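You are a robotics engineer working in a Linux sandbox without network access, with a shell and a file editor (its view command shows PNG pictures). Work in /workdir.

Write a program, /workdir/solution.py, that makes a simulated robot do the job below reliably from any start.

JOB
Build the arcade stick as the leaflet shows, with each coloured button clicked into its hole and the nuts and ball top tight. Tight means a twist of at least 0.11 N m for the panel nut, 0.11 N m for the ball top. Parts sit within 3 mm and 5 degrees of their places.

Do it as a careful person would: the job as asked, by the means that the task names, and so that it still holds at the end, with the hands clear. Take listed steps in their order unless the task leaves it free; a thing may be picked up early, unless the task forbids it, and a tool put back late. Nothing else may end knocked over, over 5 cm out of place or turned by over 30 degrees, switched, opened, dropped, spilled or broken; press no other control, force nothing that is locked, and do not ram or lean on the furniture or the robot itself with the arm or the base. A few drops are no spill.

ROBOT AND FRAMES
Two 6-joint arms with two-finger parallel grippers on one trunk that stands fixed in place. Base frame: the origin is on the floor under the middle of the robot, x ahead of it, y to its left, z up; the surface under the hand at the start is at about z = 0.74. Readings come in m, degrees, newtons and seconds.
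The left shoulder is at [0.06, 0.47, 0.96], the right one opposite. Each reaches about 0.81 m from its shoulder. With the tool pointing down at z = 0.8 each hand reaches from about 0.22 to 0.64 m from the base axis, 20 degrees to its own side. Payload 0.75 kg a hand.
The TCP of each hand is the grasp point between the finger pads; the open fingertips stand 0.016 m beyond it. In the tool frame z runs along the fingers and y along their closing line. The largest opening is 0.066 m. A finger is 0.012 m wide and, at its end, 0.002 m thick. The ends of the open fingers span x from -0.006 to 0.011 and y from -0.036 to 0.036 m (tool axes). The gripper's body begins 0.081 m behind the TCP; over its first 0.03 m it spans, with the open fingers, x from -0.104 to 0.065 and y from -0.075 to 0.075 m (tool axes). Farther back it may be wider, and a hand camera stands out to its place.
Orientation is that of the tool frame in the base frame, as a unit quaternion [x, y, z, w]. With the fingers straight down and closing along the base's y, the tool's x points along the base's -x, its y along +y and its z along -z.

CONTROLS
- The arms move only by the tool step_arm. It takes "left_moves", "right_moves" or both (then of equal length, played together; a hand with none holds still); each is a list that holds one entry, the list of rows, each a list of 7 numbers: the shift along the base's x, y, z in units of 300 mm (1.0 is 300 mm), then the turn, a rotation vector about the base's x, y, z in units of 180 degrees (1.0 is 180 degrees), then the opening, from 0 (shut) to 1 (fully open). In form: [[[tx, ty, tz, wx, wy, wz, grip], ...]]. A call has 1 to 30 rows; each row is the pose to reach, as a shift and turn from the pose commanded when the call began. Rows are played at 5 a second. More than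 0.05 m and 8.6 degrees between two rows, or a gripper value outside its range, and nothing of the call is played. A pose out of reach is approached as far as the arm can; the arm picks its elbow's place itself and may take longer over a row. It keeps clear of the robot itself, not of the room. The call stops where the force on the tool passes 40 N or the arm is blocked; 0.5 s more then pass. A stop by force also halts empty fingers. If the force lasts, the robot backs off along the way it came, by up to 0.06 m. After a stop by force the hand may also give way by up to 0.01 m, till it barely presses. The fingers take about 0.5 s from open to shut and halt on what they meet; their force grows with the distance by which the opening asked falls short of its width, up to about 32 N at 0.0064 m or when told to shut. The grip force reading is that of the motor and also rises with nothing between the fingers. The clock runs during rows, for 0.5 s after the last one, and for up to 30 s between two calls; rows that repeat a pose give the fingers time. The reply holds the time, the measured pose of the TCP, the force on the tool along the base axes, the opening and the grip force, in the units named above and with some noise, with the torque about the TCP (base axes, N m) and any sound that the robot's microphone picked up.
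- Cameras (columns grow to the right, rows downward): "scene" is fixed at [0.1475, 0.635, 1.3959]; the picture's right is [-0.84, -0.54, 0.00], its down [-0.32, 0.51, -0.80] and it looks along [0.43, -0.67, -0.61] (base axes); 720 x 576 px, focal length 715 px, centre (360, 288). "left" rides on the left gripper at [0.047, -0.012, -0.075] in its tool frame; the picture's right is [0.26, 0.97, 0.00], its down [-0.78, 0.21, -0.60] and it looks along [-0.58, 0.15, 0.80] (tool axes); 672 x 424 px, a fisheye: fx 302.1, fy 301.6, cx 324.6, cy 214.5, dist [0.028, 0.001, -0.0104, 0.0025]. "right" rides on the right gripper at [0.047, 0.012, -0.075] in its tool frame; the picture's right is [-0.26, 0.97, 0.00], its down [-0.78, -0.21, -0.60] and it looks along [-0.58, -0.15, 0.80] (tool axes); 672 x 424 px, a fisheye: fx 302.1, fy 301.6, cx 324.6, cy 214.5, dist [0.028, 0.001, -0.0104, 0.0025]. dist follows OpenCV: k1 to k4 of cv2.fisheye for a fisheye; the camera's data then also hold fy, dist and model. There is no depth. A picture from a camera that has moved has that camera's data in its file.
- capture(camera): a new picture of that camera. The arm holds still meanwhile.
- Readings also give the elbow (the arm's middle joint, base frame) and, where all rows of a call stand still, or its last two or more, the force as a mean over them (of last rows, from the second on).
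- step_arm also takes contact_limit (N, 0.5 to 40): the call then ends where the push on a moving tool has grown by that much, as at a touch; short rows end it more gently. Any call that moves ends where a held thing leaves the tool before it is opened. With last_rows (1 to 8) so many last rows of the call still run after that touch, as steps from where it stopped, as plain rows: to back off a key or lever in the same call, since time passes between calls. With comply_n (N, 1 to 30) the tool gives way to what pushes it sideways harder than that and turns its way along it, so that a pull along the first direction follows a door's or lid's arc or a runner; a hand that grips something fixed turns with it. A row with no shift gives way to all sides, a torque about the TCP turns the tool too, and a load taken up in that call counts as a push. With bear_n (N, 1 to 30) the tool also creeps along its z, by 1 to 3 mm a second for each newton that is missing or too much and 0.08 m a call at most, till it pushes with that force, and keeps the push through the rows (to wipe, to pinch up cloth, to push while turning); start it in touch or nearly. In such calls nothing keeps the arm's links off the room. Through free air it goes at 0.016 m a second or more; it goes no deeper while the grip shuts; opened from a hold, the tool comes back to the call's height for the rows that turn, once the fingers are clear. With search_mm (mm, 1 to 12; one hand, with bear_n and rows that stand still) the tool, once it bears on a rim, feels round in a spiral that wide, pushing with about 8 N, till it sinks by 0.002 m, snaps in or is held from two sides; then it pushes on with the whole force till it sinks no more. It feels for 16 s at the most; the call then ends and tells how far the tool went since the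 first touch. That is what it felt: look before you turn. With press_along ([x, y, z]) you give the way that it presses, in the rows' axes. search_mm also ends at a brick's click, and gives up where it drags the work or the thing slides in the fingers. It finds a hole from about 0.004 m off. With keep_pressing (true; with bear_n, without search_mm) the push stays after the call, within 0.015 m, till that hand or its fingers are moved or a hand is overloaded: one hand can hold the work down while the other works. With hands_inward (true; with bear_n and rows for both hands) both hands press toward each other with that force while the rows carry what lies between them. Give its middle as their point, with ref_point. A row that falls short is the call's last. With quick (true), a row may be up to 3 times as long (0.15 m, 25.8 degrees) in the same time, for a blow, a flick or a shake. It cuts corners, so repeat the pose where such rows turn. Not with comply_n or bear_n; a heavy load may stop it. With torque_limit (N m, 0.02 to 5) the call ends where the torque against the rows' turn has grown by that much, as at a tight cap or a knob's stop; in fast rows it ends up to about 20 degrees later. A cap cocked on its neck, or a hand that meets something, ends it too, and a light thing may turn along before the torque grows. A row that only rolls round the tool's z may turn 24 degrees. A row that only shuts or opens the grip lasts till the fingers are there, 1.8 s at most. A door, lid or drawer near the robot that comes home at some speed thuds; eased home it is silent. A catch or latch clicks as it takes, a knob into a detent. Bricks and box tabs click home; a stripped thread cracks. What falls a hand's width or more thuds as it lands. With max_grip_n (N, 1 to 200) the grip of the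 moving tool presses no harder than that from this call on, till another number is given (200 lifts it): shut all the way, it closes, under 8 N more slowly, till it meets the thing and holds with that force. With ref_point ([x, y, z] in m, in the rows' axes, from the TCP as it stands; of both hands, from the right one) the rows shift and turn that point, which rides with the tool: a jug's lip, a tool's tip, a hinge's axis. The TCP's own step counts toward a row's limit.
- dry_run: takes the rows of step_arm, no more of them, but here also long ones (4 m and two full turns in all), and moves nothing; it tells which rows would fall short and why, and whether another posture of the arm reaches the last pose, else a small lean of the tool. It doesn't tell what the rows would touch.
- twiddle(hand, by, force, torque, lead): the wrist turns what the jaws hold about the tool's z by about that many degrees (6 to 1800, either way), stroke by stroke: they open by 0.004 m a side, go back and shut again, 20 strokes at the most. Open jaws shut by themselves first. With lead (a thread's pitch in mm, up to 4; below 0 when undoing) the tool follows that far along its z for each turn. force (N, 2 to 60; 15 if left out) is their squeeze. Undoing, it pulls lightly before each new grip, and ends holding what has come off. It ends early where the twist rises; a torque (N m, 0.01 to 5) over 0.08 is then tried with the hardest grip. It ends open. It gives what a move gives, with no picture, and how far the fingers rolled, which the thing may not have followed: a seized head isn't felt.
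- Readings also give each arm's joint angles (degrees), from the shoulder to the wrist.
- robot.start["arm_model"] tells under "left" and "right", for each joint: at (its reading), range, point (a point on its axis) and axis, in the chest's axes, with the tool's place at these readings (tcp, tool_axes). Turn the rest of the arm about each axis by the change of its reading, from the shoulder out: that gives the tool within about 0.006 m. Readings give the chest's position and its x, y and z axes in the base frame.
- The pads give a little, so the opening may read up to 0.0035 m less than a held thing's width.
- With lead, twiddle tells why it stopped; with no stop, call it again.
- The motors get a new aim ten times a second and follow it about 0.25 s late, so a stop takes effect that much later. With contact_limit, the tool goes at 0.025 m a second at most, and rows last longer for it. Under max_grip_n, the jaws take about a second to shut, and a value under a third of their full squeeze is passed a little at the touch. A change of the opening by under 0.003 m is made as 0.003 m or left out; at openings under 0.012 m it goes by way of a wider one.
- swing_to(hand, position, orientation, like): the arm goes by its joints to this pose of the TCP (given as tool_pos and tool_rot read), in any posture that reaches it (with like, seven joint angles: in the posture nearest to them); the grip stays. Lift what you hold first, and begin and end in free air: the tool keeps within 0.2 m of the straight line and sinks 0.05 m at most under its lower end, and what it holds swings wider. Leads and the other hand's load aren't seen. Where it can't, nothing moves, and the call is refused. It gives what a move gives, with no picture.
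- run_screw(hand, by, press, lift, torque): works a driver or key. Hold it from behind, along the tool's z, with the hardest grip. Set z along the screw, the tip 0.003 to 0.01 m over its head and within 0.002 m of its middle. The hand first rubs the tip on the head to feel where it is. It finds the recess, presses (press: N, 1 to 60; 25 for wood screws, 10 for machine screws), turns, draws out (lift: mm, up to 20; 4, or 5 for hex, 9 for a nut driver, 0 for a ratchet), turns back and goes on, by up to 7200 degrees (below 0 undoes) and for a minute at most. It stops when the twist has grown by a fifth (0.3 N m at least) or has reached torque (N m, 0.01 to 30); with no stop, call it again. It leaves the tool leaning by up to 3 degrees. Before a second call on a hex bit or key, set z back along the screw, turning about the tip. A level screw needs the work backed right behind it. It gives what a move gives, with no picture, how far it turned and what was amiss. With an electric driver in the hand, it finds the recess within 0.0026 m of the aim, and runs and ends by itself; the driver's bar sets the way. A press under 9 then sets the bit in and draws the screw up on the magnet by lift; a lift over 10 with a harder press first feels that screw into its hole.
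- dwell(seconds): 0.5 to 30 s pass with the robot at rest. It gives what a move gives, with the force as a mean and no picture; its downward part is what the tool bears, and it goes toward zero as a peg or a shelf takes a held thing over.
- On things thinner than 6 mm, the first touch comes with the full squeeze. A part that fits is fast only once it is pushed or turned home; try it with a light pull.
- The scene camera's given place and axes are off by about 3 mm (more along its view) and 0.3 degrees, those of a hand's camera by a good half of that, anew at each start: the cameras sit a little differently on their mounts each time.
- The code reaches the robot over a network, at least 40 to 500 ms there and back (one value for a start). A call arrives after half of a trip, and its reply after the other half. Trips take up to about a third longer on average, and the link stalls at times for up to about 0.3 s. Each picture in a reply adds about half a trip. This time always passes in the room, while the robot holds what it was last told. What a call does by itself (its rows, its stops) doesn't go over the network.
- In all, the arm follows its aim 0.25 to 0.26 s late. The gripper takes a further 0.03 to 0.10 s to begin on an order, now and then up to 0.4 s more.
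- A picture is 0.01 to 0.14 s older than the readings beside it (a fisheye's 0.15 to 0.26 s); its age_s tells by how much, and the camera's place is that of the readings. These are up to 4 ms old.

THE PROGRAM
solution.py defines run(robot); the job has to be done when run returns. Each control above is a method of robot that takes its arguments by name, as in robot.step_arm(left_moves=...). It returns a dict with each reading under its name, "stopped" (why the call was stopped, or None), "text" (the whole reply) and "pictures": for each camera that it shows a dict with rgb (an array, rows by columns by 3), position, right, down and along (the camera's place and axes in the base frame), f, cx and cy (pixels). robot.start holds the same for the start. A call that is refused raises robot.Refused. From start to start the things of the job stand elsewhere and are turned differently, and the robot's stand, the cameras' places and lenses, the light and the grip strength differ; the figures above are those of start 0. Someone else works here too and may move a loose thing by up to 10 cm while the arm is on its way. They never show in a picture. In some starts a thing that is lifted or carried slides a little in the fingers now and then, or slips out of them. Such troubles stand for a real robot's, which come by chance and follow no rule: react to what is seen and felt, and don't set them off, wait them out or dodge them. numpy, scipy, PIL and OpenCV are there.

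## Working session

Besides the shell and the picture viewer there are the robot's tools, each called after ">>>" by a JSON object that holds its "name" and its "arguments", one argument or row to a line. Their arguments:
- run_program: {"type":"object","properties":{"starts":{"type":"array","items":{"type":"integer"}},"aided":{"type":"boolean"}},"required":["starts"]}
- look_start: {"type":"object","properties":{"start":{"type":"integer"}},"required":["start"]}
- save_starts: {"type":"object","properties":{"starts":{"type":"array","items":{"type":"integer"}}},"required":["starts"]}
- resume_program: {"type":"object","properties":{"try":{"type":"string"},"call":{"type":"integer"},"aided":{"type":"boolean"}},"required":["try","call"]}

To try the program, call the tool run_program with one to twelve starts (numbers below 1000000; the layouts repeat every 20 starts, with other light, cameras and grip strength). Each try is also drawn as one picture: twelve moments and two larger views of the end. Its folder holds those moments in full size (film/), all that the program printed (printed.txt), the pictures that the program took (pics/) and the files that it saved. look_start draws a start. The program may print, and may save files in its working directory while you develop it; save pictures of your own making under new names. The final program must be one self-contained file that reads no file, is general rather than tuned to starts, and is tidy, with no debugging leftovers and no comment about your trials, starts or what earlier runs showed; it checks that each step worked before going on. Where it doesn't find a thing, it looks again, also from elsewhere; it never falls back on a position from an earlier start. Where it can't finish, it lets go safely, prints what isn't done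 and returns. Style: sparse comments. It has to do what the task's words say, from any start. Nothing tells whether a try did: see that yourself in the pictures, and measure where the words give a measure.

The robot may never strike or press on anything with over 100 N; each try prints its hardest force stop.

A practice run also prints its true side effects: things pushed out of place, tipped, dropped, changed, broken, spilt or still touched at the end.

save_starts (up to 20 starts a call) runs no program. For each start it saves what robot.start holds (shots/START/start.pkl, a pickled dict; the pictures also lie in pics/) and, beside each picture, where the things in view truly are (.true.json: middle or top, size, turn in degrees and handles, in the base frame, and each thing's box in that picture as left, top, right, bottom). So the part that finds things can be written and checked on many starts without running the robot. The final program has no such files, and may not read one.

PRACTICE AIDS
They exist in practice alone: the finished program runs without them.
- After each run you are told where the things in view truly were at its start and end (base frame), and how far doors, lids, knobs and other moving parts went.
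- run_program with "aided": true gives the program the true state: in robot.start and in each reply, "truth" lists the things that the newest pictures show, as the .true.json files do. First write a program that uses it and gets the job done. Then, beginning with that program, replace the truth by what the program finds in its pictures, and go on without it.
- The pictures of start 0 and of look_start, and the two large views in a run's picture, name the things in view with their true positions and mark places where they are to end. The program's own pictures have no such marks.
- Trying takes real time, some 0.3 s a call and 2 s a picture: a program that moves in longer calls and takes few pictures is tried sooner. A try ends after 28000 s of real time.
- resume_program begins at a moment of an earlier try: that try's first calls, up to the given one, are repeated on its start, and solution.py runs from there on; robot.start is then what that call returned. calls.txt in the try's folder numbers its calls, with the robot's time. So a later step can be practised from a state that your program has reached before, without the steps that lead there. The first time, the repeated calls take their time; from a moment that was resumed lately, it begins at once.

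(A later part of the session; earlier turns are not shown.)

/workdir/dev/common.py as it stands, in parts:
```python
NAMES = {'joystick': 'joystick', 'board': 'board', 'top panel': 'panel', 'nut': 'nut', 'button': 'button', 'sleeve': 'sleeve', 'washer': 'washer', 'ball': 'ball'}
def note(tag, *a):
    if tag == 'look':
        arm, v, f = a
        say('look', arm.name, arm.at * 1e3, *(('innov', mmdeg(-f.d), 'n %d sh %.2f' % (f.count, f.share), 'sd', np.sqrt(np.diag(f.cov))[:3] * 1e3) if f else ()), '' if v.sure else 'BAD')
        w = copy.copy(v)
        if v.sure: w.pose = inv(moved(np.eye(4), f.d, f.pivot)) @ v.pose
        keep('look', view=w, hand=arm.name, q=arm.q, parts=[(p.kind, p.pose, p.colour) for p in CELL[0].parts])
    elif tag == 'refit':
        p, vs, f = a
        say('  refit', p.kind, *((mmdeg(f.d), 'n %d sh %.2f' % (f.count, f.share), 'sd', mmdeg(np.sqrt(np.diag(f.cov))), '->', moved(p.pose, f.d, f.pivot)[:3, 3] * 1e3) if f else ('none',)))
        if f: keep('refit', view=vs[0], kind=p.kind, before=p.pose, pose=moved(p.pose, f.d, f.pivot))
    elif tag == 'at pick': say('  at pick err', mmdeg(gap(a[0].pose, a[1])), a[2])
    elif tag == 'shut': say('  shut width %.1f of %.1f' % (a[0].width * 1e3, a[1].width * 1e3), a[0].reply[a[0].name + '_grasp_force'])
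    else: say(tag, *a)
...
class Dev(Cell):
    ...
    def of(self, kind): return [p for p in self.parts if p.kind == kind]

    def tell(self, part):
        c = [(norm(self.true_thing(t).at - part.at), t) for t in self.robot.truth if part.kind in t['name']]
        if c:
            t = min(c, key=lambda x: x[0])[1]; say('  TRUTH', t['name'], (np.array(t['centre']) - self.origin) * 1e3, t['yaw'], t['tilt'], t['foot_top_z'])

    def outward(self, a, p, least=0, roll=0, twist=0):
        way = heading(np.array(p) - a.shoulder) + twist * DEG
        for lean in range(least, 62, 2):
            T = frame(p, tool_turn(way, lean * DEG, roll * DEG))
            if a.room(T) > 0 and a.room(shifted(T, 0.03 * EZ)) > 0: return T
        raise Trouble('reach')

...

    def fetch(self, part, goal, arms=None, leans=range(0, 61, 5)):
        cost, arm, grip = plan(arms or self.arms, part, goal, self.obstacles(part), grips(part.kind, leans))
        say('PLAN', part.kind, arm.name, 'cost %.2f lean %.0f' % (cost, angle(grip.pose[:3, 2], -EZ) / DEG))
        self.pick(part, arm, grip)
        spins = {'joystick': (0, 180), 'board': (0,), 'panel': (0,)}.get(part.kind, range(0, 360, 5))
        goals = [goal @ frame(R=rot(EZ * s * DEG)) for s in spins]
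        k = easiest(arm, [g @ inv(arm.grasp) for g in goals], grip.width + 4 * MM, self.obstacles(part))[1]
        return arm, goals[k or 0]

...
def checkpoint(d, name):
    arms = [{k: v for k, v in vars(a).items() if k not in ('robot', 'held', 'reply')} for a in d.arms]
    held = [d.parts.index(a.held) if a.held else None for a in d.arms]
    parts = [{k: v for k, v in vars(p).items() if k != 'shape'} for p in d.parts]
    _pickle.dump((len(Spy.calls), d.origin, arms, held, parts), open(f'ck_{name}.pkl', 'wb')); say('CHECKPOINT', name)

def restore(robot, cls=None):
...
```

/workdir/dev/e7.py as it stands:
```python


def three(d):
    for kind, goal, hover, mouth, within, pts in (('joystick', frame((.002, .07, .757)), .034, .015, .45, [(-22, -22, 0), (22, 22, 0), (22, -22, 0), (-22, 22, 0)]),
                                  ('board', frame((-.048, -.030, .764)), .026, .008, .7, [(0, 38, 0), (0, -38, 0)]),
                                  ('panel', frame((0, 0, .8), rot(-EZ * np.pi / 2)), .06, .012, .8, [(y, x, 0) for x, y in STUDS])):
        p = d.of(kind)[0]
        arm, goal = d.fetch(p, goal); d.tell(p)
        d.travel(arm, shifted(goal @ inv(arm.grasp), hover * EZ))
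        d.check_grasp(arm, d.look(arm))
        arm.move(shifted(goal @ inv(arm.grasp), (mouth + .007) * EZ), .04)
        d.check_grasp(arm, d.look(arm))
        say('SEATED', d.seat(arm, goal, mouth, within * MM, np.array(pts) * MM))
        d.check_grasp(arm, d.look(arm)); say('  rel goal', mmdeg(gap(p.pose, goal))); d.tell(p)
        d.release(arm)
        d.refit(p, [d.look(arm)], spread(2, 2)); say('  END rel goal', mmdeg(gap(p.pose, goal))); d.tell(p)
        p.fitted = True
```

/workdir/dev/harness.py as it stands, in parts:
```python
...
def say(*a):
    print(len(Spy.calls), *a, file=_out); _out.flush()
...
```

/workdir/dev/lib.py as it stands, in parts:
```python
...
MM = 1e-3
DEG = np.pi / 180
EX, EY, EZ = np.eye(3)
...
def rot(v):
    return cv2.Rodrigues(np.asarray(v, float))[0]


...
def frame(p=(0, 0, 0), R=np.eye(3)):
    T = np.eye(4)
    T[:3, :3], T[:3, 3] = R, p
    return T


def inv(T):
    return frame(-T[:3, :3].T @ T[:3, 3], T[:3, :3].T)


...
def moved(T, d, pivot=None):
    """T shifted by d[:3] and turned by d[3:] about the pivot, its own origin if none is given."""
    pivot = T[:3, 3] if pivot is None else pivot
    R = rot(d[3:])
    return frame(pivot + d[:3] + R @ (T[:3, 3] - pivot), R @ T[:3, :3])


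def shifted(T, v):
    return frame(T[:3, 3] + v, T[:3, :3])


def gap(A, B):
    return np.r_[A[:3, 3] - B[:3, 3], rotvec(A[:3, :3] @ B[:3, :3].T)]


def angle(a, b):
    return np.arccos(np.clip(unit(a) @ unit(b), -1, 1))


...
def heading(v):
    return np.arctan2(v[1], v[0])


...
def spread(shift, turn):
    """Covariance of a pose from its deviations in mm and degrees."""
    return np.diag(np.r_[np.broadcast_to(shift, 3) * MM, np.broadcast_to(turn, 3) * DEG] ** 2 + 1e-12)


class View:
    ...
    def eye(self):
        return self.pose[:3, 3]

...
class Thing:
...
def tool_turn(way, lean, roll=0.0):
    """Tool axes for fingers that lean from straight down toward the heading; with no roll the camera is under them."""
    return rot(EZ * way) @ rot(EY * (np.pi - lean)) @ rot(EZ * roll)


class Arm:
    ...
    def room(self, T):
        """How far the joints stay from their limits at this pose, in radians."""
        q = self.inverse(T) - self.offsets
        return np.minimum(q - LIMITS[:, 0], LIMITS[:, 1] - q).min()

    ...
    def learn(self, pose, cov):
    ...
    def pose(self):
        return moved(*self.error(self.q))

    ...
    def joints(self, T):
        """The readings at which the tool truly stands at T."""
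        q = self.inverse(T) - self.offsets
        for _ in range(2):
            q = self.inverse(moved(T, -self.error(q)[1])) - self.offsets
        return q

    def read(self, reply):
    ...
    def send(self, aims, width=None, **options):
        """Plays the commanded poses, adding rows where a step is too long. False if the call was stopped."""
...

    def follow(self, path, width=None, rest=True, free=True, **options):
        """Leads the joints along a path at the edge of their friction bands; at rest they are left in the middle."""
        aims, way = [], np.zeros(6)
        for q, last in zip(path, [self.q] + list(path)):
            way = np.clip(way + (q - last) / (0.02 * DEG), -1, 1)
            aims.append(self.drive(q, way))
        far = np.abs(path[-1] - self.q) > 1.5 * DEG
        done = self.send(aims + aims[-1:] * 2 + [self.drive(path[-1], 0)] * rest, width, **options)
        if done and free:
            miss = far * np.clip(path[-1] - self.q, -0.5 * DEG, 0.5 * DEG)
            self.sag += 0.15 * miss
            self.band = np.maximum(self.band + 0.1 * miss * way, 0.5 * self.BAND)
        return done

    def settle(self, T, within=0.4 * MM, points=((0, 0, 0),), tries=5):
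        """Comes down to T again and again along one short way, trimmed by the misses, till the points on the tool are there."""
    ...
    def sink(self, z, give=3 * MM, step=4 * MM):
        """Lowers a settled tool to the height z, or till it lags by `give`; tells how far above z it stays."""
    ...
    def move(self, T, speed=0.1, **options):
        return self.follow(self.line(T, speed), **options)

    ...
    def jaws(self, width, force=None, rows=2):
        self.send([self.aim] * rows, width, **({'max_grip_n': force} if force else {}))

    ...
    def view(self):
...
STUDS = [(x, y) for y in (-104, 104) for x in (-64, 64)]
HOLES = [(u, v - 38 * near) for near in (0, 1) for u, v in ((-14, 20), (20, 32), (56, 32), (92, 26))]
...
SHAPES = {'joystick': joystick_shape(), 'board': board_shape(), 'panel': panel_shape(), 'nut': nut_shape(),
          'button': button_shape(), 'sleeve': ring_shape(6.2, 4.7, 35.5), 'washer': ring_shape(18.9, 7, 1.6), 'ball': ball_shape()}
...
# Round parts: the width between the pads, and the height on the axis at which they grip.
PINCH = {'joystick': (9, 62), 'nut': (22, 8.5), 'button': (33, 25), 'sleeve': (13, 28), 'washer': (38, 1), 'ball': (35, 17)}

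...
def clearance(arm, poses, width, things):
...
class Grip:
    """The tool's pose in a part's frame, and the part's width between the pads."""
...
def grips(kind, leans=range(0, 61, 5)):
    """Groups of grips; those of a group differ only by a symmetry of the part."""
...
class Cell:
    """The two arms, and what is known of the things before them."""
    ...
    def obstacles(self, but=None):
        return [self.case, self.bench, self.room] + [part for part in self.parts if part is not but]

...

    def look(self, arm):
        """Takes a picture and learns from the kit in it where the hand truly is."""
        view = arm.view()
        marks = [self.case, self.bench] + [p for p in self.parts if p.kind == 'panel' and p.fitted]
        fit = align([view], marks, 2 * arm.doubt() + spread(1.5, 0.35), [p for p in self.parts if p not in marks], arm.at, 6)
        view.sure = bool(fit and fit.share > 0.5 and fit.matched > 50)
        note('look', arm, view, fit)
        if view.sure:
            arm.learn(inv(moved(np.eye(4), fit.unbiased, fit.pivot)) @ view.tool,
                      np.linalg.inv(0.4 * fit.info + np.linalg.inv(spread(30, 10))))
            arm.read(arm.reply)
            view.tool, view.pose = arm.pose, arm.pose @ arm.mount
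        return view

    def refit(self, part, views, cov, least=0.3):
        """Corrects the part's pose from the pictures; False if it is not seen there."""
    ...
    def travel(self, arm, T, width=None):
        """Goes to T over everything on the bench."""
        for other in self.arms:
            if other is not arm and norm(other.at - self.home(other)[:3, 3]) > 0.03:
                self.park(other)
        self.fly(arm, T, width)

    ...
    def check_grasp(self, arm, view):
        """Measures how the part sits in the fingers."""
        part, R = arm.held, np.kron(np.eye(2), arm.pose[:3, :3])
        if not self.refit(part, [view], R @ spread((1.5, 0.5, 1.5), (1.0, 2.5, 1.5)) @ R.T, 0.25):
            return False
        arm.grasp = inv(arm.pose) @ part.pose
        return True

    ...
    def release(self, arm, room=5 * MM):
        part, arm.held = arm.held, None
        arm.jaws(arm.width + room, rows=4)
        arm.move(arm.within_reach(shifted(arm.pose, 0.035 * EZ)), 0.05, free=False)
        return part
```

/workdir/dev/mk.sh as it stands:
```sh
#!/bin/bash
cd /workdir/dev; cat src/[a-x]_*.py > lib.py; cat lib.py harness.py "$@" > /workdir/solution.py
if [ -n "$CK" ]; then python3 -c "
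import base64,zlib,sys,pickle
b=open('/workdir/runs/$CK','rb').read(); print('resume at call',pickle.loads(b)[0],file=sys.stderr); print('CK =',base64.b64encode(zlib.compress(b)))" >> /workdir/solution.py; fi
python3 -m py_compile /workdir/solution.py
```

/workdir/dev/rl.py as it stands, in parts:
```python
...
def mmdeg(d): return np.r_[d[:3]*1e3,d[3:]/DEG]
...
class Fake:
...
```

View /workdir/v/a.png

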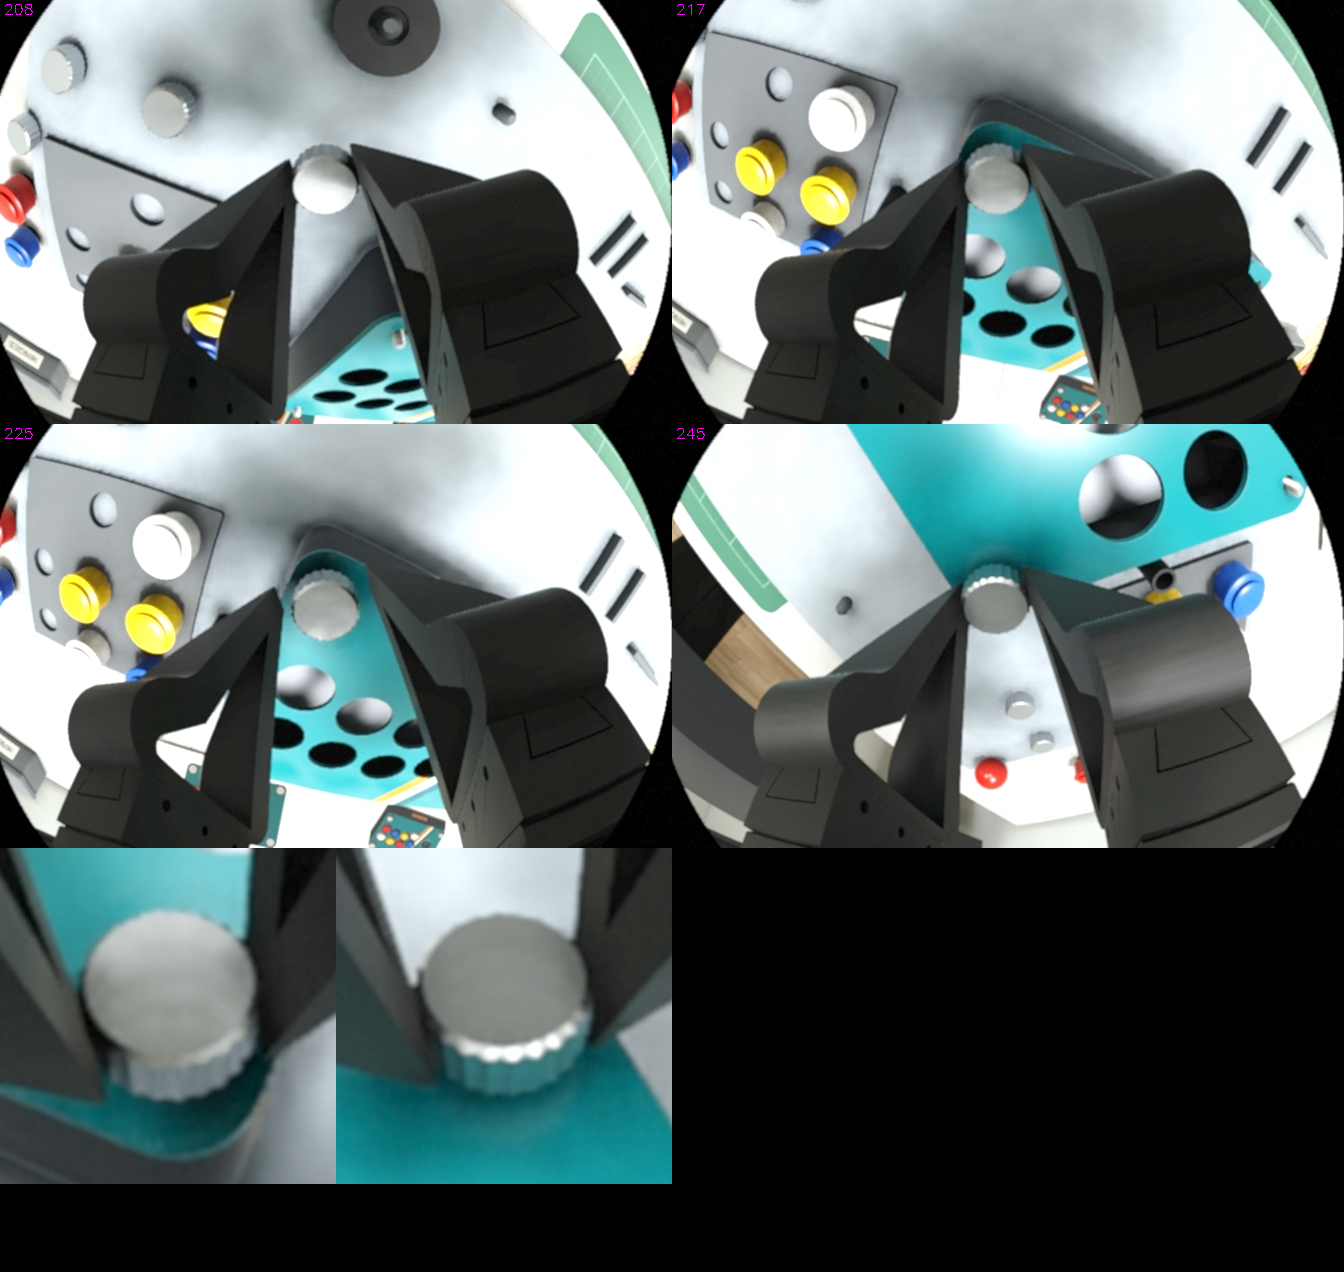

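```bash
cd /workdir/dev; python3 - <<'E'
p='src/b_arm.py'; s=open(p).read()
s=s.replace('''    def follow(self, path, width=None, rest=True, free=True, **options):
        """Leads the joints along a path at the edge of their friction bands; at rest they are left in the middle."""
        aims, way = [], np.zeros(6)
''','''    def follow(self, path, width=None, rest=True, free=True, wait=False, **options):
        """Leads the joints along a path at the edge of their friction bands; at rest they are left in the middle."""
        aims, way = [self.aim] * 2 * wait, np.zeros(6)
''')
open(p,'w').write(s)
p='src/f_cell.py'; s=open(p).read()
s=s.replace('''    def look(self, arm):
        """Takes a picture and learns from the kit in it where the hand truly is."""''','''    def look(self, arm, free=True):
        """Takes a picture and finds from the kit in it where the hand truly is; the arm learns from it if it hangs free."""''')
s=s.replace('''        if view.sure:
            arm.learn(''','''        if view.sure and not free:
            view.pose = inv(moved(np.eye(4), fit.d, fit.pivot)) @ view.pose
        elif view.sure:
            arm.learn(''')
open(p,'w').write(s)
p='src/d_plan.py'; s=open(p).read()
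s=s.replace("'nut': (22, 8.5)","'nut': (22, 9.5)")
s+='''

def sweep(arm, part, things, leans=range(0, 56, 5)):
    """The longest stroke about an upright part's axis, as its grips in clockwise order."""
    width, height = PINCH[part.kind]
    out, best = heading(part.at - arm.shoulder), (0, [])
    for lean, roll in itertools.product(leans, (0, np.pi)):
        runs = [[]]
        for a in range(90, -91, -5):
            grip = Grip((0, 0, height), tool_turn(out + a * DEG, lean * DEG, roll), width)
            T = frame(part.at) @ grip.pose
            if min(arm.room(T), arm.room(shifted(T, 0.03 * EZ))) > 3 * DEG and clearance(arm, [T], grip.width + 9 * MM, things) > MM:
                runs[-1].append(grip)
            else:
                runs.append([])
        run = max(runs, key=len)
        merit = np.sqrt(len(run)) - 0.065 * lean - 0.2 * bool(roll)
        best = max(best, (merit, run), key=lambda b: b[0])
    return best[1]
'''
open(p,'w').write(s)
E
cat > t49.py <<'E'
from rl import *
import time
for st,x in ((7,.45),(2,.5),(13,.55),(0,.6)):
    f=Fake(st); O=np.array([x,-.01,0]); c=Cell(f,O)
    T=c.obstacles()+[Thing('panel',SHAPES['panel'],frame((0,0,.8),rot(-EZ*np.pi/2))),Thing('joystick',SHAPES['joystick'],frame((.002,.07,.757)))]
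    for kind,at in [('nut',(x*MM,y*MM,.803)) for x,y in STUDS]+[('ball',(.002,.07,.834))]:
        p=Thing(kind,SHAPES[kind],frame(at)); o=[]
        for a in c.arms:
            r=sweep(a,p,T); o.append('%s span %d lean %.0f roll %d'%(a.name,5*len(r)-5,angle(r[0].pose[:3,2],-EZ)/DEG,r[0].pose[2,0]>0) if r else '-')
        print(st,kind,np.array(at[:2])*1e3,o)
E
sed -i 's/^def note/def note/' common.py; ./mk.sh common.py; echo "def note(*a): pass" >> lib.py; sed -i 's#cat lib.py harness.py "$@" > /workdir/solution.py#cat lib.py harness.py "$@" > /workdir/solution.py; echo "def note(*a): pass" >> lib.py#' mk.sh; time python3 t49.py
```

```text
7 nut [ -64. -104.] ['left span 80 lean 30 roll 0', 'right span 180 lean 0 roll 0']
7 nut [  64. -104.] ['-', 'right span 150 lean 15 roll 0']
7 nut [-64. 104.] ['left span 180 lean 0 roll 0', 'right span 90 lean 25 roll 0']
7 nut [ 64. 104.] ['left span 150 lean 15 roll 0', '-']
7 ball [ 2. 70.] ['left span 180 lean 0 roll 0', 'right span 90 lean 30 roll 0']
2 nut [ -64. -104.] ['left span 70 lean 40 roll 0', 'right span 180 lean 0 roll 0']
2 nut [  64. -104.] ['-', 'right span 120 lean 15 roll 0']
2 nut [-64. 104.] ['left span 180 lean 0 roll 0', 'right span 80 lean 35 roll 0']
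2 nut [ 64. 104.] ['left span 110 lean 20 roll 0', '-']
2 ball [ 2. 70.] ['left span 130 lean 15 roll 0', 'right span 80 lean 40 roll 0']
13 nut [ -64. -104.] ['left span 40 lean 45 roll 0', 'right span 180 lean 0 roll 0']
13 nut [  64. -104.] ['-', 'right span 80 lean 25 roll 0']
13 nut [-64. 104.] ['left span 180 lean 0 roll 0', 'right span 50 lean 40 roll 0']
13 nut [ 64. 104.] ['left span 70 lean 30 roll 0', '-']
13 ball [ 2. 70.] ['left span 100 lean 25 roll 0', 'right span 50 lean 45 roll 0']
0 nut [ -64. -104.] ['-', 'right span 160 lean 5 roll 0']
0 nut [  64. -104.] ['-', 'right span 60 lean 40 roll 0']
0 nut [-64. 104.] ['left span 130 lean 10 roll 0', '-']
0 nut [ 64. 104.] ['left span 40 lean 40 roll 0', '-']
0 ball [ 2. 70.] ['left span 90 lean 40 roll 0', '-']
real	0m16.971s
user	0m17.077s
sys	0m0.044s
```

```bash
cd /workdir/dev; head -2 ../runs/019_start2/calls.txt; tail -1 ../runs/019_start2/calls.txt; cat > r3.py <<'E'

def shot(d, arm, part, tag=''):
    v = d.look(arm, False); old = part.pose
    d.refit(part, [v], spread((.2, .2, 1.5), (.5, .5, 0))); say('   SHOT', tag, part.at * 1e3, part.axis); d.tell(part); part.pose = frame((*old[:2, 3], part.at[2]))

def stroke(d, arm, part, run, force, **opt):
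    poses = [frame(part.at) @ g.pose for g in run]
    path = [arm.joints(T) for T in poses]
    arm.follow(path[::-1][1:], 0.031, rest=False, free=False, wait=True)
    e0 = gap(arm.pose, poses[0])
    arm.jaws(0, force, 1)
    e1 = gap(arm.pose, poses[0]); w = arm.width
    ok = arm.follow(path[1:], rest=False, free=False, **opt)
    say('stroke', ok, 'start', mmdeg(e0)[:3], 'shut', mmdeg(e1)[:3], '%.1f' % (w * 1e3), 'end', mmdeg(gap(arm.pose, poses[-1])), arm.force, arm.reply[arm.name + '_ft_torque'], arm.reply[arm.name + '_grasp_force'])
    part.pose = shifted(part.pose, -EZ * min(part.at[2] - .803, (len(run) - 1) * 5 / 360 * MM))
    return ok

def run(robot):
    d = restore(robot); arm = d.right
    p = d.of('nut')[0]; p.pose = frame((-.064, -.104, .8087))
    arm.move(shifted(arm.pose, .03 * EZ))
    run = sweep(arm, p, d.obstacles(p), [40]); k = len(run) // 2; run = run[k - 5:k + 5]
    T = frame(p.at) @ run[-1].pose
    d.travel(arm, shifted(T, .02 * EZ), .031); shot(d, arm, p)
    arm.move(T, .03)
    for k in range(52):
        ok = stroke(d, arm, p, run, 12, torque_limit=0.2)
        if k % 8 == 0 or not ok: arm.jaws(.031, rows=1); shot(d, arm, p, k)
        if not ok: break
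    arm.jaws(.031, rows=1); shot(d, arm, p, k)
    arm.move(shifted(arm.pose, .03 * EZ))
    run = sweep(arm, p, d.obstacles(p), [0])[12:25]
    T = frame(p.at) @ run[-1].pose
    d.travel(arm, shifted(T, .02 * EZ), .031); shot(d, arm, p)
    arm.move(T, .03)
    for force in (5, 5, 8, 12, 16, 20, 32, 32):
        stroke(d, arm, p, run, force); arm.jaws(.031, rows=1); say('open', arm.reply['right_ft_torque']); shot(d, arm, p, force)
E
CK=019_start2/ck_nut.pkl ./mk.sh common.py e7.py r3.py
```

```text
1 2.5 s swing_to
2 4.0 s swing_to
245 735.0 s captureresume at call 225
```

>>> {"name": "resume_program", "arguments": {
  "try": "019_start2",
  "call": 225,
  "aided": true
}}

```text
start 2: the program ran to its end; ended at 1085 s after 224 calls; force stops 0; side effects: none; picture: runs/020_start2/film.png
truly, at the start (base frame, m): encoder board middle [0.35, 0.08, 0.766], turned -90.0 degrees; joystick unit middle [0.306, -0.05, 0.794], turned 67.0 degrees; top panel middle [0.465, 0.228, 0.765], turned 0.0 degrees; shaft sleeve middle [0.504, -0.152, 0.768], turned -178.0 degrees; dust washer middle [0.333, -0.175, 0.761], turned -90.0 degrees; panel nut middle [0.385, -0.175, 0.756], turned 0.0 degrees; panel nut middle [0.397, -0.241, 0.756], turned -33.0 degrees; panel nut middle [0.439, -0.336, 0.756], turned -9.0 degrees; panel nut middle [0.394, -0.303, 0.756], turned -156.0 degrees; blue arcade button middle [0.554, -0.368, 0.755], turned -128.0 degrees; red arcade button middle [0.497, -0.358, 0.755], turned -70.0 degrees; yellow arcade button middle [0.511, -0.246, 0.765], turned -90.0 degrees; white arcade button middle [0.563, -0.246, 0.765], turned -90.0 degrees; white arcade button middle [0.459, -0.192, 0.765], turned -90.0 degrees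; yellow arcade button middle [0.511, -0.192, 0.765], turned -90.0 degrees; blue arcade button middle [0.563, -0.192, 0.765], turned -90.0 degrees
truly, at the end (base frame, m): joystick unit middle [0.501, 0.06, 0.801], turned 89.0 degrees; top panel middle [0.498, -0.01, 0.801], turned -90.0 degrees; shaft sleeve middle [0.504, -0.152, 0.768], turned -178.0 degrees; dust washer middle [0.333, -0.175, 0.761], turned -90.0 degrees; panel nut middle [0.434, -0.114, 0.809], turned -16.0 degrees; panel nut middle [0.397, -0.241, 0.756], turned -33.0 degrees; panel nut middle [0.439, -0.336, 0.756], turned -9.0 degrees; panel nut middle [0.394, -0.303, 0.756], turned -156.0 degrees; blue arcade button middle [0.554, -0.368, 0.755], turned -128.0 degrees; red arcade button middle [0.497, -0.358, 0.755], turned -70.0 degrees; yellow arcade button middle [0.511, -0.246, 0.765], turned -90.0 degrees; white arcade button middle [0.563, -0.246, 0.765], turned -90.0 degrees; white arcade button middle [0.459, -0.192, 0.765], turned -90.0 degrees; yellow arcade button middle [0.511, -0.192, 0.765], turned -90.0 degrees; blue arcade button middle [0.563, -0.192, 0.765], turned -90.0 degrees; red arcade button middle [0.419, -0.391, 0.755], turned -149.0 degrees
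```

```bash
cd /workdir/dev; grep -vE "settle|look|refit" ../runs/020*/out.txt | cut -c1-250 | awk 'NR<14 || NR>48'; tail -5 ../runs/020*/printed.txt
```

```text
231    SHOT  [ -64.06 -103.98  809.99] [0.   0.01 1.  ]
231   TRUTH panel nut [ -64. -104.  815.] -1.0 0 [0.809, 0.822]
235 stroke True start [-0.52 -0.82 -2.61] shut [-0.03 -0.71 -3.7 ] 21.2 end [-0.16 -1.13 -3.44 -0.48  0.23 -0.11] [ 7.15  4.39 -8.79] [-0.01, 0.06, 0.05] 11.8
237    SHOT 0 [ -64.02 -104.03  809.72] [0.   0.01 1.  ]
237   TRUTH panel nut [ -64. -104.  815.] -45.0 0 [0.809, 0.822]
240 stroke True start [-0.34 -0.59 -2.63] shut [-0.14 -0.3  -2.73] 21.5 end [ 0.21 -0.54 -2.75 -0.22  0.06  0.21] [ 6.71  4.67 -8.01] [-0.03, 0.04, 0.1] 11.4
243 stroke True start [-0.83 -0.6  -2.21] shut [-0.43 -0.13 -2.3 ] 21.2 end [-0.08 -0.23 -2.24 -0.07  0.09  0.24] [ 6.82  4.39 -7.22] [0.0, 0.0, 0.13] 11.5
246 stroke True start [-0.67 -1.01 -2.77] shut [ 0.05 -0.52 -2.97] 21.5 end [-0.18 -0.98 -2.87 -0.01  0.03 -0.04] [ 6.87  4.61 -7.79] [-0.1, 0.08, 0.15] 11.5
249 stroke True start [-0.4  -0.68 -2.38] shut [-0.24 -0.42 -2.55] 21.2 end [-0.07 -0.37 -2.4  -0.42  0.17  0.12] [ 7.97  5.72 -8.57] [0.02, -0.01, 0.08] 11.0
252 stroke True start [-0.17 -1.22 -2.04] shut [ 0.24 -0.92 -2.03] 21.5 end [-0.36 -1.39 -2.05 -0.11  0.17 -0.21] [ 7.13  4.88 -8.18] [0.12, -0.05, 0.01] 11.5
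255 stroke True start [-0.55 -0.9  -2.4 ] shut [-0.24 -0.62 -2.61] 21.2 end [-0.35 -0.74 -2.25 -0.31  0.22  0.1 ] [ 7.27  4.76 -8.11] [-0.01, 0.05, 0.13] 11.8
258 stroke True start [-0.55 -1.17 -2.49] shut [ 0.26 -1.41 -2.28] 21.5 end [-0.46 -1.33 -2.22 -0.36  0.13 -0.01] [ 4.28  1.52 -5.45] [0.02, 0.08, 0.16] 10.3
261 stroke True start [-0.15 -0.9  -2.17] shut [ 0.05 -0.92 -2.66] 21.2 end [-0.26 -1.2  -2.56  0.    0.06  0.07] [ 6.37  3.97 -7.74] [0.0, 0.0, 0.11] 11.9
353 stroke True start [-0.76 -0.89 -1.38] shut [-0.66 -0.6  -1.66] 21.1 end [-0.48 -0.77 -1.5  -0.38 -0.03 -0.06] [ 5.96  4.15 -6.96] [-0.01, 0.05, 0.07] 12.0
356 stroke True start [-0.66 -1.17 -1.25] shut [-0.55 -0.61 -1.66] 21.5 end [-0.47 -0.94 -1.64 -0.04 -0.    0.19] [ 5.    2.8  -6.81] [0.0, 0.03, 0.11] 11.9
359 stroke True start [-1.17 -0.99 -1.01] shut [-0.54 -1.08 -1.23] 21.1 end [-0.66 -1.39 -1.05 -0.47  0.1   0.03] [ 4.79  2.55 -6.73] [0.02, 0.06, 0.13] 11.6
362 stroke True start [-0.66 -1.21 -1.7 ] shut [-0.53 -0.68 -2.1 ] 21.5 end [-0.56 -1.   -2.03 -0.47  0.3   0.12] [ 5.5   3.26 -8.21] [0.01, 0.06, 0.16] 11.9
365 stroke True start [-0.89 -0.9  -1.66] shut [-0.68 -0.51 -1.86] 21.2 end [-0.46 -0.77 -1.79 -0.4  -0.08  0.1 ] [ 6.41  3.87 -7.48] [0.01, 0.07, 0.09] 12.1
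367    SHOT 40 [ -63.99 -104.    804.43] [0.   0.01 1.  ]
367   TRUTH panel nut [ -65. -104.  810.] -44.0 0 [0.804, 0.817]
370 stroke True start [-0.56 -0.82 -1.72] shut [-0.46 -0.7  -1.73] 21.5 end [-0.67 -1.11 -1.73 -0.37  0.09  0.22] [ 5.09  2.77 -6.82] [0.04, 0.09, 0.12] 10.6
373 stroke True start [-0.06 -1.08 -0.83] shut [-0.16 -1.1  -0.91] 21.1 end [-0.58 -1.28 -0.9  -0.19  0.13 -0.06] [ 4.26  1.67 -6.43] [-0.07, 0.03, 0.08] 11.4
376 stroke True start [-0.86 -1.17 -1.38] shut [-0.64 -0.78 -1.69] 21.5 end [-0.66 -0.89 -1.49 -0.44  0.12 -0.01] [ 4.95  2.77 -6.49] [0.02, 0.11, 0.11] 11.9
379 stroke True start [-1.07 -1.2  -1.45] shut [-0.56 -0.7  -1.66] 21.2 end [-0.6  -0.82 -1.55 -0.41  0.16  0.05] [ 5.16  2.59 -6.48] [-0.04, 0.15, 0.12] 11.7
382 stroke True start [-0.37 -0.48 -1.52] shut [-0.27 -1.   -2.02] 21.5 end [-0.77 -1.37 -1.8  -0.1   0.03  0.26] [ 5.25  2.88 -7.08] [0.01, 0.07, 0.14] 11.4
385 stroke True start [-0.74 -0.88 -1.1 ] shut [-0.25 -1.41 -1.08] 21.1 end [-0.95 -1.69 -0.82 -0.4   0.15  0.04] [ 4.49  1.82 -6.27] [0.01, 0.09, 0.14] 11.4
388 stroke True start [-1.05 -0.98 -1.57] shut [-0.66 -0.77 -1.58] 21.5 end [-0.96 -0.88 -1.58 -0.33  0.21  0.11] [ 6.19  4.78 -8.57] [0.14, -0.05, 0.1] 11.6
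391 stroke True start [-0.65 -1.26 -1.45] shut [-0.65 -0.7  -0.76] 21.1 end [-0.8  -0.08  0.06 -0.29 -0.16  0.36] [ 6.5   4.48 -7.95] [0.08, 0.04, 0.08] 11.9
393    SHOT 48 [ -64.11 -103.98  803.94] [-0.  0.  1.]
393   TRUTH panel nut [ -65. -104.  809.] -11.0 0 [0.803, 0.816]
396 stroke True start [-0.64 -1.48 -0.85] shut [-0.54 -0.83 -1.13] 21.5 end [-1.07 -1.61 -0.64 -0.26  0.04  0.47] [ 4.82  1.86 -5.97] [-0.05, 0.0, 0.19] 10.9
399 stroke True start [-0.75 -1.17 -0.82] shut [-0.36 -1.29 -1.3 ] 21.5 end [-1.16 -2.07 -1.01 -0.26 -0.13  0.6 ] [ 3.86  1.29 -6.03] [0.02, 0.06, 0.23] 10.3
402 stroke True start [-0.47 -1.18 -1.11] shut [-0.49 -1.01 -1.38] 21.5 end [-0.7  -0.42 -0.59 -0.39 -0.23  0.72] [ 4.28  2.25 -5.83] [-0.01, 0.03, 0.2] 10.6
404    SHOT 51 [ -63.86 -104.04  803.63] [0.   0.01 1.  ]
404   TRUTH panel nut [ -65. -104.  809.] -12.0 0 [0.803, 0.816]
408    SHOT  [ -64.01 -104.08  803.15] [-0. -0.  1.]
408   TRUTH panel nut [ -65. -104.  809.] -12.0 0 [0.803, 0.816]
412 stroke True start [-1.02  0.44  0.25] shut [-0.84  0.24  0.57] 21.5 end [-0.66  0.02  0.03  0.16  0.16  0.14] [4.2  4.24 0.22] [0.03, -0.02, 0.07] 5.9
413 open [0.01, -0.04, 0.02]
414    SHOT 5 [ -63.98 -104.15  802.76] [-0.  0.  1.]
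414   TRUTH panel nut [ -65. -104.  809.] -12.0 0 [0.803, 0.816]
417 stroke True start [-1.45  0.82 -0.25] shut [-0.55  0.22  0.05] 21.6 end [-0.59  0.09 -0.27  0.13  0.22  0.13] [ 4.75  4.94 -0.22] [0.0, 0.02, 0.02] 3.7
418 open [0.05, -0.04, 0.04]
419    SHOT 5 [ -63.99 -104.16  802.82] [-0.  0.  1.]
419   TRUTH panel nut [ -65. -104.  809.] -12.0 0 [0.803, 0.816]
422 stroke True start [-1.26  0.72 -0.22] shut [-0.64  0.32  0.09] 21.5 end [-0.68  0.1  -0.46  0.14  0.21  0.57] [5.49 4.8  0.16] [0.05, -0.03, 0.07] 7.2
423 open [0.03, -0.02, 0.01]
424    SHOT 8 [ -63.98 -104.18  802.69] [-0.  0.  1.]
424   TRUTH panel nut [ -65. -104.  809.] -12.0 0 [0.803, 0.816]
427 stroke True start [-1.83  0.72 -0.07] shut [-1.05  0.22  0.13] 21.2 end [-0.56  0.3   0.07  0.19  0.02  0.72] [5.89 5.45 0.12] [-0.15, 0.02, 0.12] 11.2
428 open [0.06, -0.03, 0.03]
429    SHOT 12 [ -63.97 -104.06  802.68] [-0.  0.  1.]
429   TRUTH panel nut [ -65. -104.  809.] -13.0 0 [0.803, 0.816]
432 stroke True start [-1.13  0.44 -0.46] shut [-1.06  0.31 -0.25] 21.1 end [-0.98  0.17 -0.23  0.18  0.19  1.17] [6.21 5.56 0.05] [-0.18, 0.06, 0.19] 15.8
433 open [0.11, -0.05, -0.01]
434    SHOT 16 [ -63.99 -104.1   802.65] [-0.  0.  1.]
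434   TRUTH panel nut [ -65. -104.  809.] -14.0 0 [0.803, 0.816]
437 stroke True start [-2.14 -0.6  -0.81] shut [-1.62 -0.59 -0.62] 21.0 end [-1.    0.34 -0.51 -0.03  0.24  1.71] [5.41 4.68 0.37] [-0.09, -0.01, 0.21] 20.1
438 open [0.09, -0.1, 0.01]
439    SHOT 20 [ -64.   -104.01  802.51] [-0.  0.  1.]
439   TRUTH panel nut [ -66. -104.  809.] -15.0 0 [0.803, 0.816]
442 stroke True start [-1.14  0.52  0.62] shut [-1.24  0.51  0.81] 20.9 end [-1.17  0.36  0.64  0.15  0.26  0.96] [ 2.82  3.2  -0.88] [-0.01, 0.0, 0.18] 20.3
443 open [0.07, -0.07, -0.01]
444    SHOT 32 [ -64.02 -104.05  802.59] [-0.  0.  1.]
444   TRUTH panel nut [ -66. -104.  809.] -16.0 0 [0.803, 0.816]
447 stroke True start [-1.45  0.81  0.3 ] shut [-1.44  0.72  0.52] 20.9 end [-0.97  0.29  0.07  0.12 -0.05  0.94] [4.3  3.93 0.19] [0.12, 0.0, 0.17] 19.5
448 open [0.02, -0.03, -0.01]
449    SHOT 32 [ -64.   -103.97  802.47] [-0.  0.  1.]
449   TRUTH panel nut [ -66. -104.  809.] -16.0 0 [0.803, 0.816]
```

```bash
cd /workdir/dev; cat > r4.py <<'E'

def over(d, arm, goal, mouth, within=.5):
    p = arm.held
    d.travel(arm, shifted(goal @ inv(arm.grasp), (mouth + .012) * EZ)); d.check_grasp(arm, d.look(arm))
    arm.settle(shifted(goal @ inv(arm.grasp), (mouth + .003) * EZ), within * MM, [arm.grasp[:3, 3]], 8); d.check_grasp(arm, d.look(arm)); say('rel', mmdeg(gap(p.pose, goal)))

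def lower(d, arm, goal, above):
    p = arm.held
    say('LEFT', arm.sink((goal @ inv(arm.grasp))[2, 3] + above, step=3 * MM) * 1e3, 'rel', mmdeg(gap(p.pose, goal))); d.look(arm, False); d.tell(p)

def run(robot):
    d = restore(robot); arm = d.right
    for k, p in ((0, d.of('button')[4]), (1, d.of('button')[2])):
        u, v = HOLES[k]; goal = frame((v * MM, -u * MM, .7788))
        arm, goal = d.fetch(p, goal, [arm]); d.tell(p)
        over(d, arm, goal, .0167); lower(d, arm, goal, .006)
        d.release(arm, 4 * MM); d.refit(p, [d.look(arm)], spread((.3, .3, 3), (2, 2, 0))); d.tell(p); say('SEEN', p.at * 1e3)
        arm.jaws(0, 20, 1)
        T = d.outward(arm, p.at + (0, 0, .06)); T = frame(p.at + (0, 0, .0295) - T[:3, :3] @ (.003, 0, .016), T[:3, :3])
        arm.move(shifted(T, .015 * EZ)); arm.settle(shifted(T, .004 * EZ), 1.5 * MM, tries=2)
        for j in range(14):
            arm.send([shifted(arm.aim, -.002 * s * EZ) for s in (.5, 1, 1)]); say('  press', (arm.at - T[:3, 3]) * 1e3, arm.force)
            if arm.force[2] > 30: break
        arm.move(shifted(T, .03 * EZ), free=False); arm.jaws(.04); d.refit(p, [d.look(arm)], spread((.3, .3, 3), (2, 2, 0))); d.tell(p); say('SEEN', p.at * 1e3)
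    p = d.of('sleeve')[0]; goal = frame((.002, .07, .8))
    arm, goal = d.fetch(p, goal, [arm]); d.tell(p)
    over(d, arm, goal, .045); lower(d, arm, goal, .001); d.release(arm); d.refit(p, [d.look(arm)], spread((.3, .3, 3), (2, 2, 0))); d.tell(p); say('SEEN', p.at * 1e3)
    p = d.of('washer')[0]; goal = frame((.002, .07, .803))
    arm, goal = d.fetch(p, goal, [arm]); d.tell(p)
    over(d, arm, goal, .042); lower(d, arm, goal, .006); d.release(arm); d.refit(p, [d.look(arm)], spread((.3, .3, 3), (2, 2, 0))); d.tell(p); say('SEEN', p.at * 1e3)
    checkpoint(d, 'washer')
    p = Thing('ball', SHAPES['ball'], frame((-.169, -.316, .75))); d.parts.append(p); goal = frame((.002, .07, .8365))
    arm, goal = d.fetch(p, goal, [arm]); d.tell(p)
    over(d, arm, goal, .009); lower(d, arm, goal, 0)
    checkpoint(d, 'ball')
E
CK=018_start2/ck_panel.pkl ./mk.sh common.py e7.py r4.py
```

```text
resume at call 196
```

>>> {"name": "resume_program", "arguments": {
  "try": "018_start2",
  "call": 196,
  "aided": true
}}

```text
start 2: the program crashed; ended at 413 s after 2 calls; force stops 0; side effects: none; picture: runs/021_start2/film.png
truly, at the start (base frame, m): encoder board middle [0.35, 0.08, 0.766], turned -90.0 degrees; joystick unit middle [0.306, -0.05, 0.794], turned 67.0 degrees; top panel middle [0.465, 0.228, 0.765], turned 0.0 degrees; shaft sleeve middle [0.504, -0.152, 0.768], turned -178.0 degrees; dust washer middle [0.333, -0.175, 0.761], turned -90.0 degrees; panel nut middle [0.385, -0.175, 0.756], turned 0.0 degrees; panel nut middle [0.397, -0.241, 0.756], turned -33.0 degrees; panel nut middle [0.439, -0.336, 0.756], turned -9.0 degrees; panel nut middle [0.394, -0.303, 0.756], turned -156.0 degrees; blue arcade button middle [0.554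, -0.368, 0.755], turned -128.0 degrees; red arcade button middle [0.497, -0.358, 0.755], turned -70.0 degrees; yellow arcade button middle [0.511, -0.246, 0.765], turned -90.0 degrees; white arcade button middle [0.563, -0.246, 0.765], turned -90.0 degrees; white arcade button middle [0.459, -0.192, 0.765], turned -90.0 degrees; yellow arcade button middle [0.511, -0.192, 0.765], turned -90.0 degrees; blue arcade button middle [0.563, -0.192, 0.765], turned -90.0 degrees
truly, at the end (base frame, m): joystick unit middle [0.502, 0.06, 0.801], turned 89.0 degrees; top panel middle [0.499, -0.01, 0.801], turned -90.0 degrees; shaft sleeve middle [0.504, -0.152, 0.768], turned -178.0 degrees; dust washer middle [0.333, -0.175, 0.761], turned -90.0 degrees; panel nut middle [0.385, -0.175, 0.756], turned 0.0 degrees; panel nut middle [0.397, -0.241, 0.756], turned -33.0 degrees; panel nut middle [0.439, -0.336, 0.756], turned -9.0 degrees; panel nut middle [0.394, -0.303, 0.756], turned -156.0 degrees; blue arcade button middle [0.554, -0.368, 0.755], turned -128.0 degrees; red arcade button middle [0.497, -0.358, 0.755], turned -70.0 degrees; yellow arcade button middle [0.511, -0.246, 0.765], turned -90.0 degrees; white arcade button middle [0.563, -0.246, 0.765], turned -90.0 degrees; white arcade button middle [0.459, -0.192, 0.765], turned -90.0 degrees; yellow arcade button middle [0.511, -0.192, 0.765], turned -90.0 degrees; blue arcade button middle [0.563, -0.192, 0.765], turned -90.0 degrees; red arcade button middle [0.419, -0.391, 0.755], turned -149.0 degrees
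Traceback (most recent call last):
  File "solution.py", line 1258, in run
    arm, goal = d.fetch(p, goal, [arm]); d.tell(p)
                ~~~~~~~^^^^^^^^^^^^^^^^
  File "solution.py", line 1189, in fetch
    cost, arm, grip = plan(arms or self.arms, part, goal, self.obstacles(part), grips(part.kind, leans))
    ^^^^^^^^^^^^^^^
TypeError: cannot unpack non-iterable NoneType object
```

```bash
cd /workdir/dev; grep -vE "settle|look|sink" ../runs/021*/out.txt | cut -c1-170 ; tail -5 ../runs/021*/printed.txt
```

```text
                ~~~~~~~^^^^^^^^^^^^^^^^
  File "solution.py", line 1189, in fetch
    cost, arm, grip = plan(arms or self.arms, part, goal, self.obstacles(part), grips(part.kind, leans))
    ^^^^^^^^^^^^^^^
TypeError: cannot unpack non-iterable NoneType object
```

```bash
cd /workdir/dev; python3 - <<'E'
s=open('common.py').read()
s=s.replace("def fetch(self, part, goal, arms=None, leans=range(0, 61, 5)):\n","def fetch(self, part, goal, arms=None, leans=range(0, 61, 5)):\n        up = {'button': .007, 'washer': .007}.get(part.kind, 0) * EZ; goal = shifted(goal, up)\n").replace("return arm, goals[k or 0]","return arm, shifted(goals[k or 0], -up)")
s=s.replace("self.obstacles(part), grips(part.kind, leans))","[o for o in self.obstacles(part)], grips(part.kind, leans))")
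open('common.py','w').write(s)
E
CK=018_start2/ck_panel.pkl ./mk.sh common.py e7.py r4.py
```

```text
resume at call 196
```

>>> {"name": "resume_program", "arguments": {
  "try": "018_start2",
  "call": 196,
  "aided": true
}}

```text
start 2: the program ran to its end; ended at 753 s after 182 calls; force stops 0; side effects: fs ball is still touched; picture: runs/022_start2/film.png
truly, at the start (base frame, m): encoder board middle [0.35, 0.08, 0.766], turned -90.0 degrees; joystick unit middle [0.306, -0.05, 0.794], turned 67.0 degrees; top panel middle [0.465, 0.228, 0.765], turned 0.0 degrees; shaft sleeve middle [0.504, -0.152, 0.768], turned -178.0 degrees; dust washer middle [0.333, -0.175, 0.761], turned -90.0 degrees; panel nut middle [0.385, -0.175, 0.756], turned 0.0 degrees; panel nut middle [0.397, -0.241, 0.756], turned -33.0 degrees; panel nut middle [0.439, -0.336, 0.756], turned -9.0 degrees; panel nut middle [0.394, -0.303, 0.756], turned -156.0 degrees; blue arcade button middle [0.554, -0.368, 0.755], turned -128.0 degrees; red arcade button middle [0.497, -0.358, 0.755], turned -70.0 degrees; yellow arcade button middle [0.511, -0.246, 0.765], turned -90.0 degrees; white arcade button middle [0.563, -0.246, 0.765], turned -90.0 degrees; white arcade button middle [0.459, -0.192, 0.765], turned -90.0 degrees; yellow arcade button middle [0.511, -0.192, 0.765], turned -90.0 degrees; blue arcade button middle [0.563, -0.192, 0.765], turned -90.0 degrees
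truly, at the end (base frame, m): encoder board middle [0.453, -0.039, 0.77], turned -90.0 degrees; joystick unit middle [0.503, 0.061, 0.801], turned 90.0 degrees; top panel middle [0.501, -0.009, 0.801], turned -90.0 degrees; shaft sleeve middle [0.399, -0.082, 0.768], turned 0.0 degrees; dust washer middle [0.503, 0.059, 0.804], turned -10.0 degrees; panel nut middle [0.386, -0.175, 0.756], turned 0.0 degrees; panel nut middle [0.398, -0.241, 0.756], turned -33.0 degrees; panel nut middle [0.44, -0.336, 0.756], turned -9.0 degrees; panel nut middle [0.395, -0.303, 0.756], turned -156.0 degrees; blue arcade button middle [0.554, -0.368, 0.755], turned -128.0 degrees; red arcade button middle [0.497, -0.358, 0.755], turned -70.0 degrees; yellow arcade button middle [0.533, -0.029, 0.795], turned -101.0 degrees; white arcade button middle [0.564, -0.246, 0.765], turned -90.0 degrees; white arcade button middle [0.521, 0.005, 0.795], turned -22.0 degrees; yellow arcade button middle [0.512, -0.192, 0.765], turned -90.0 degrees; blue arcade button middle [0.564, -0.192, 0.765], turned -90.0 degrees
```

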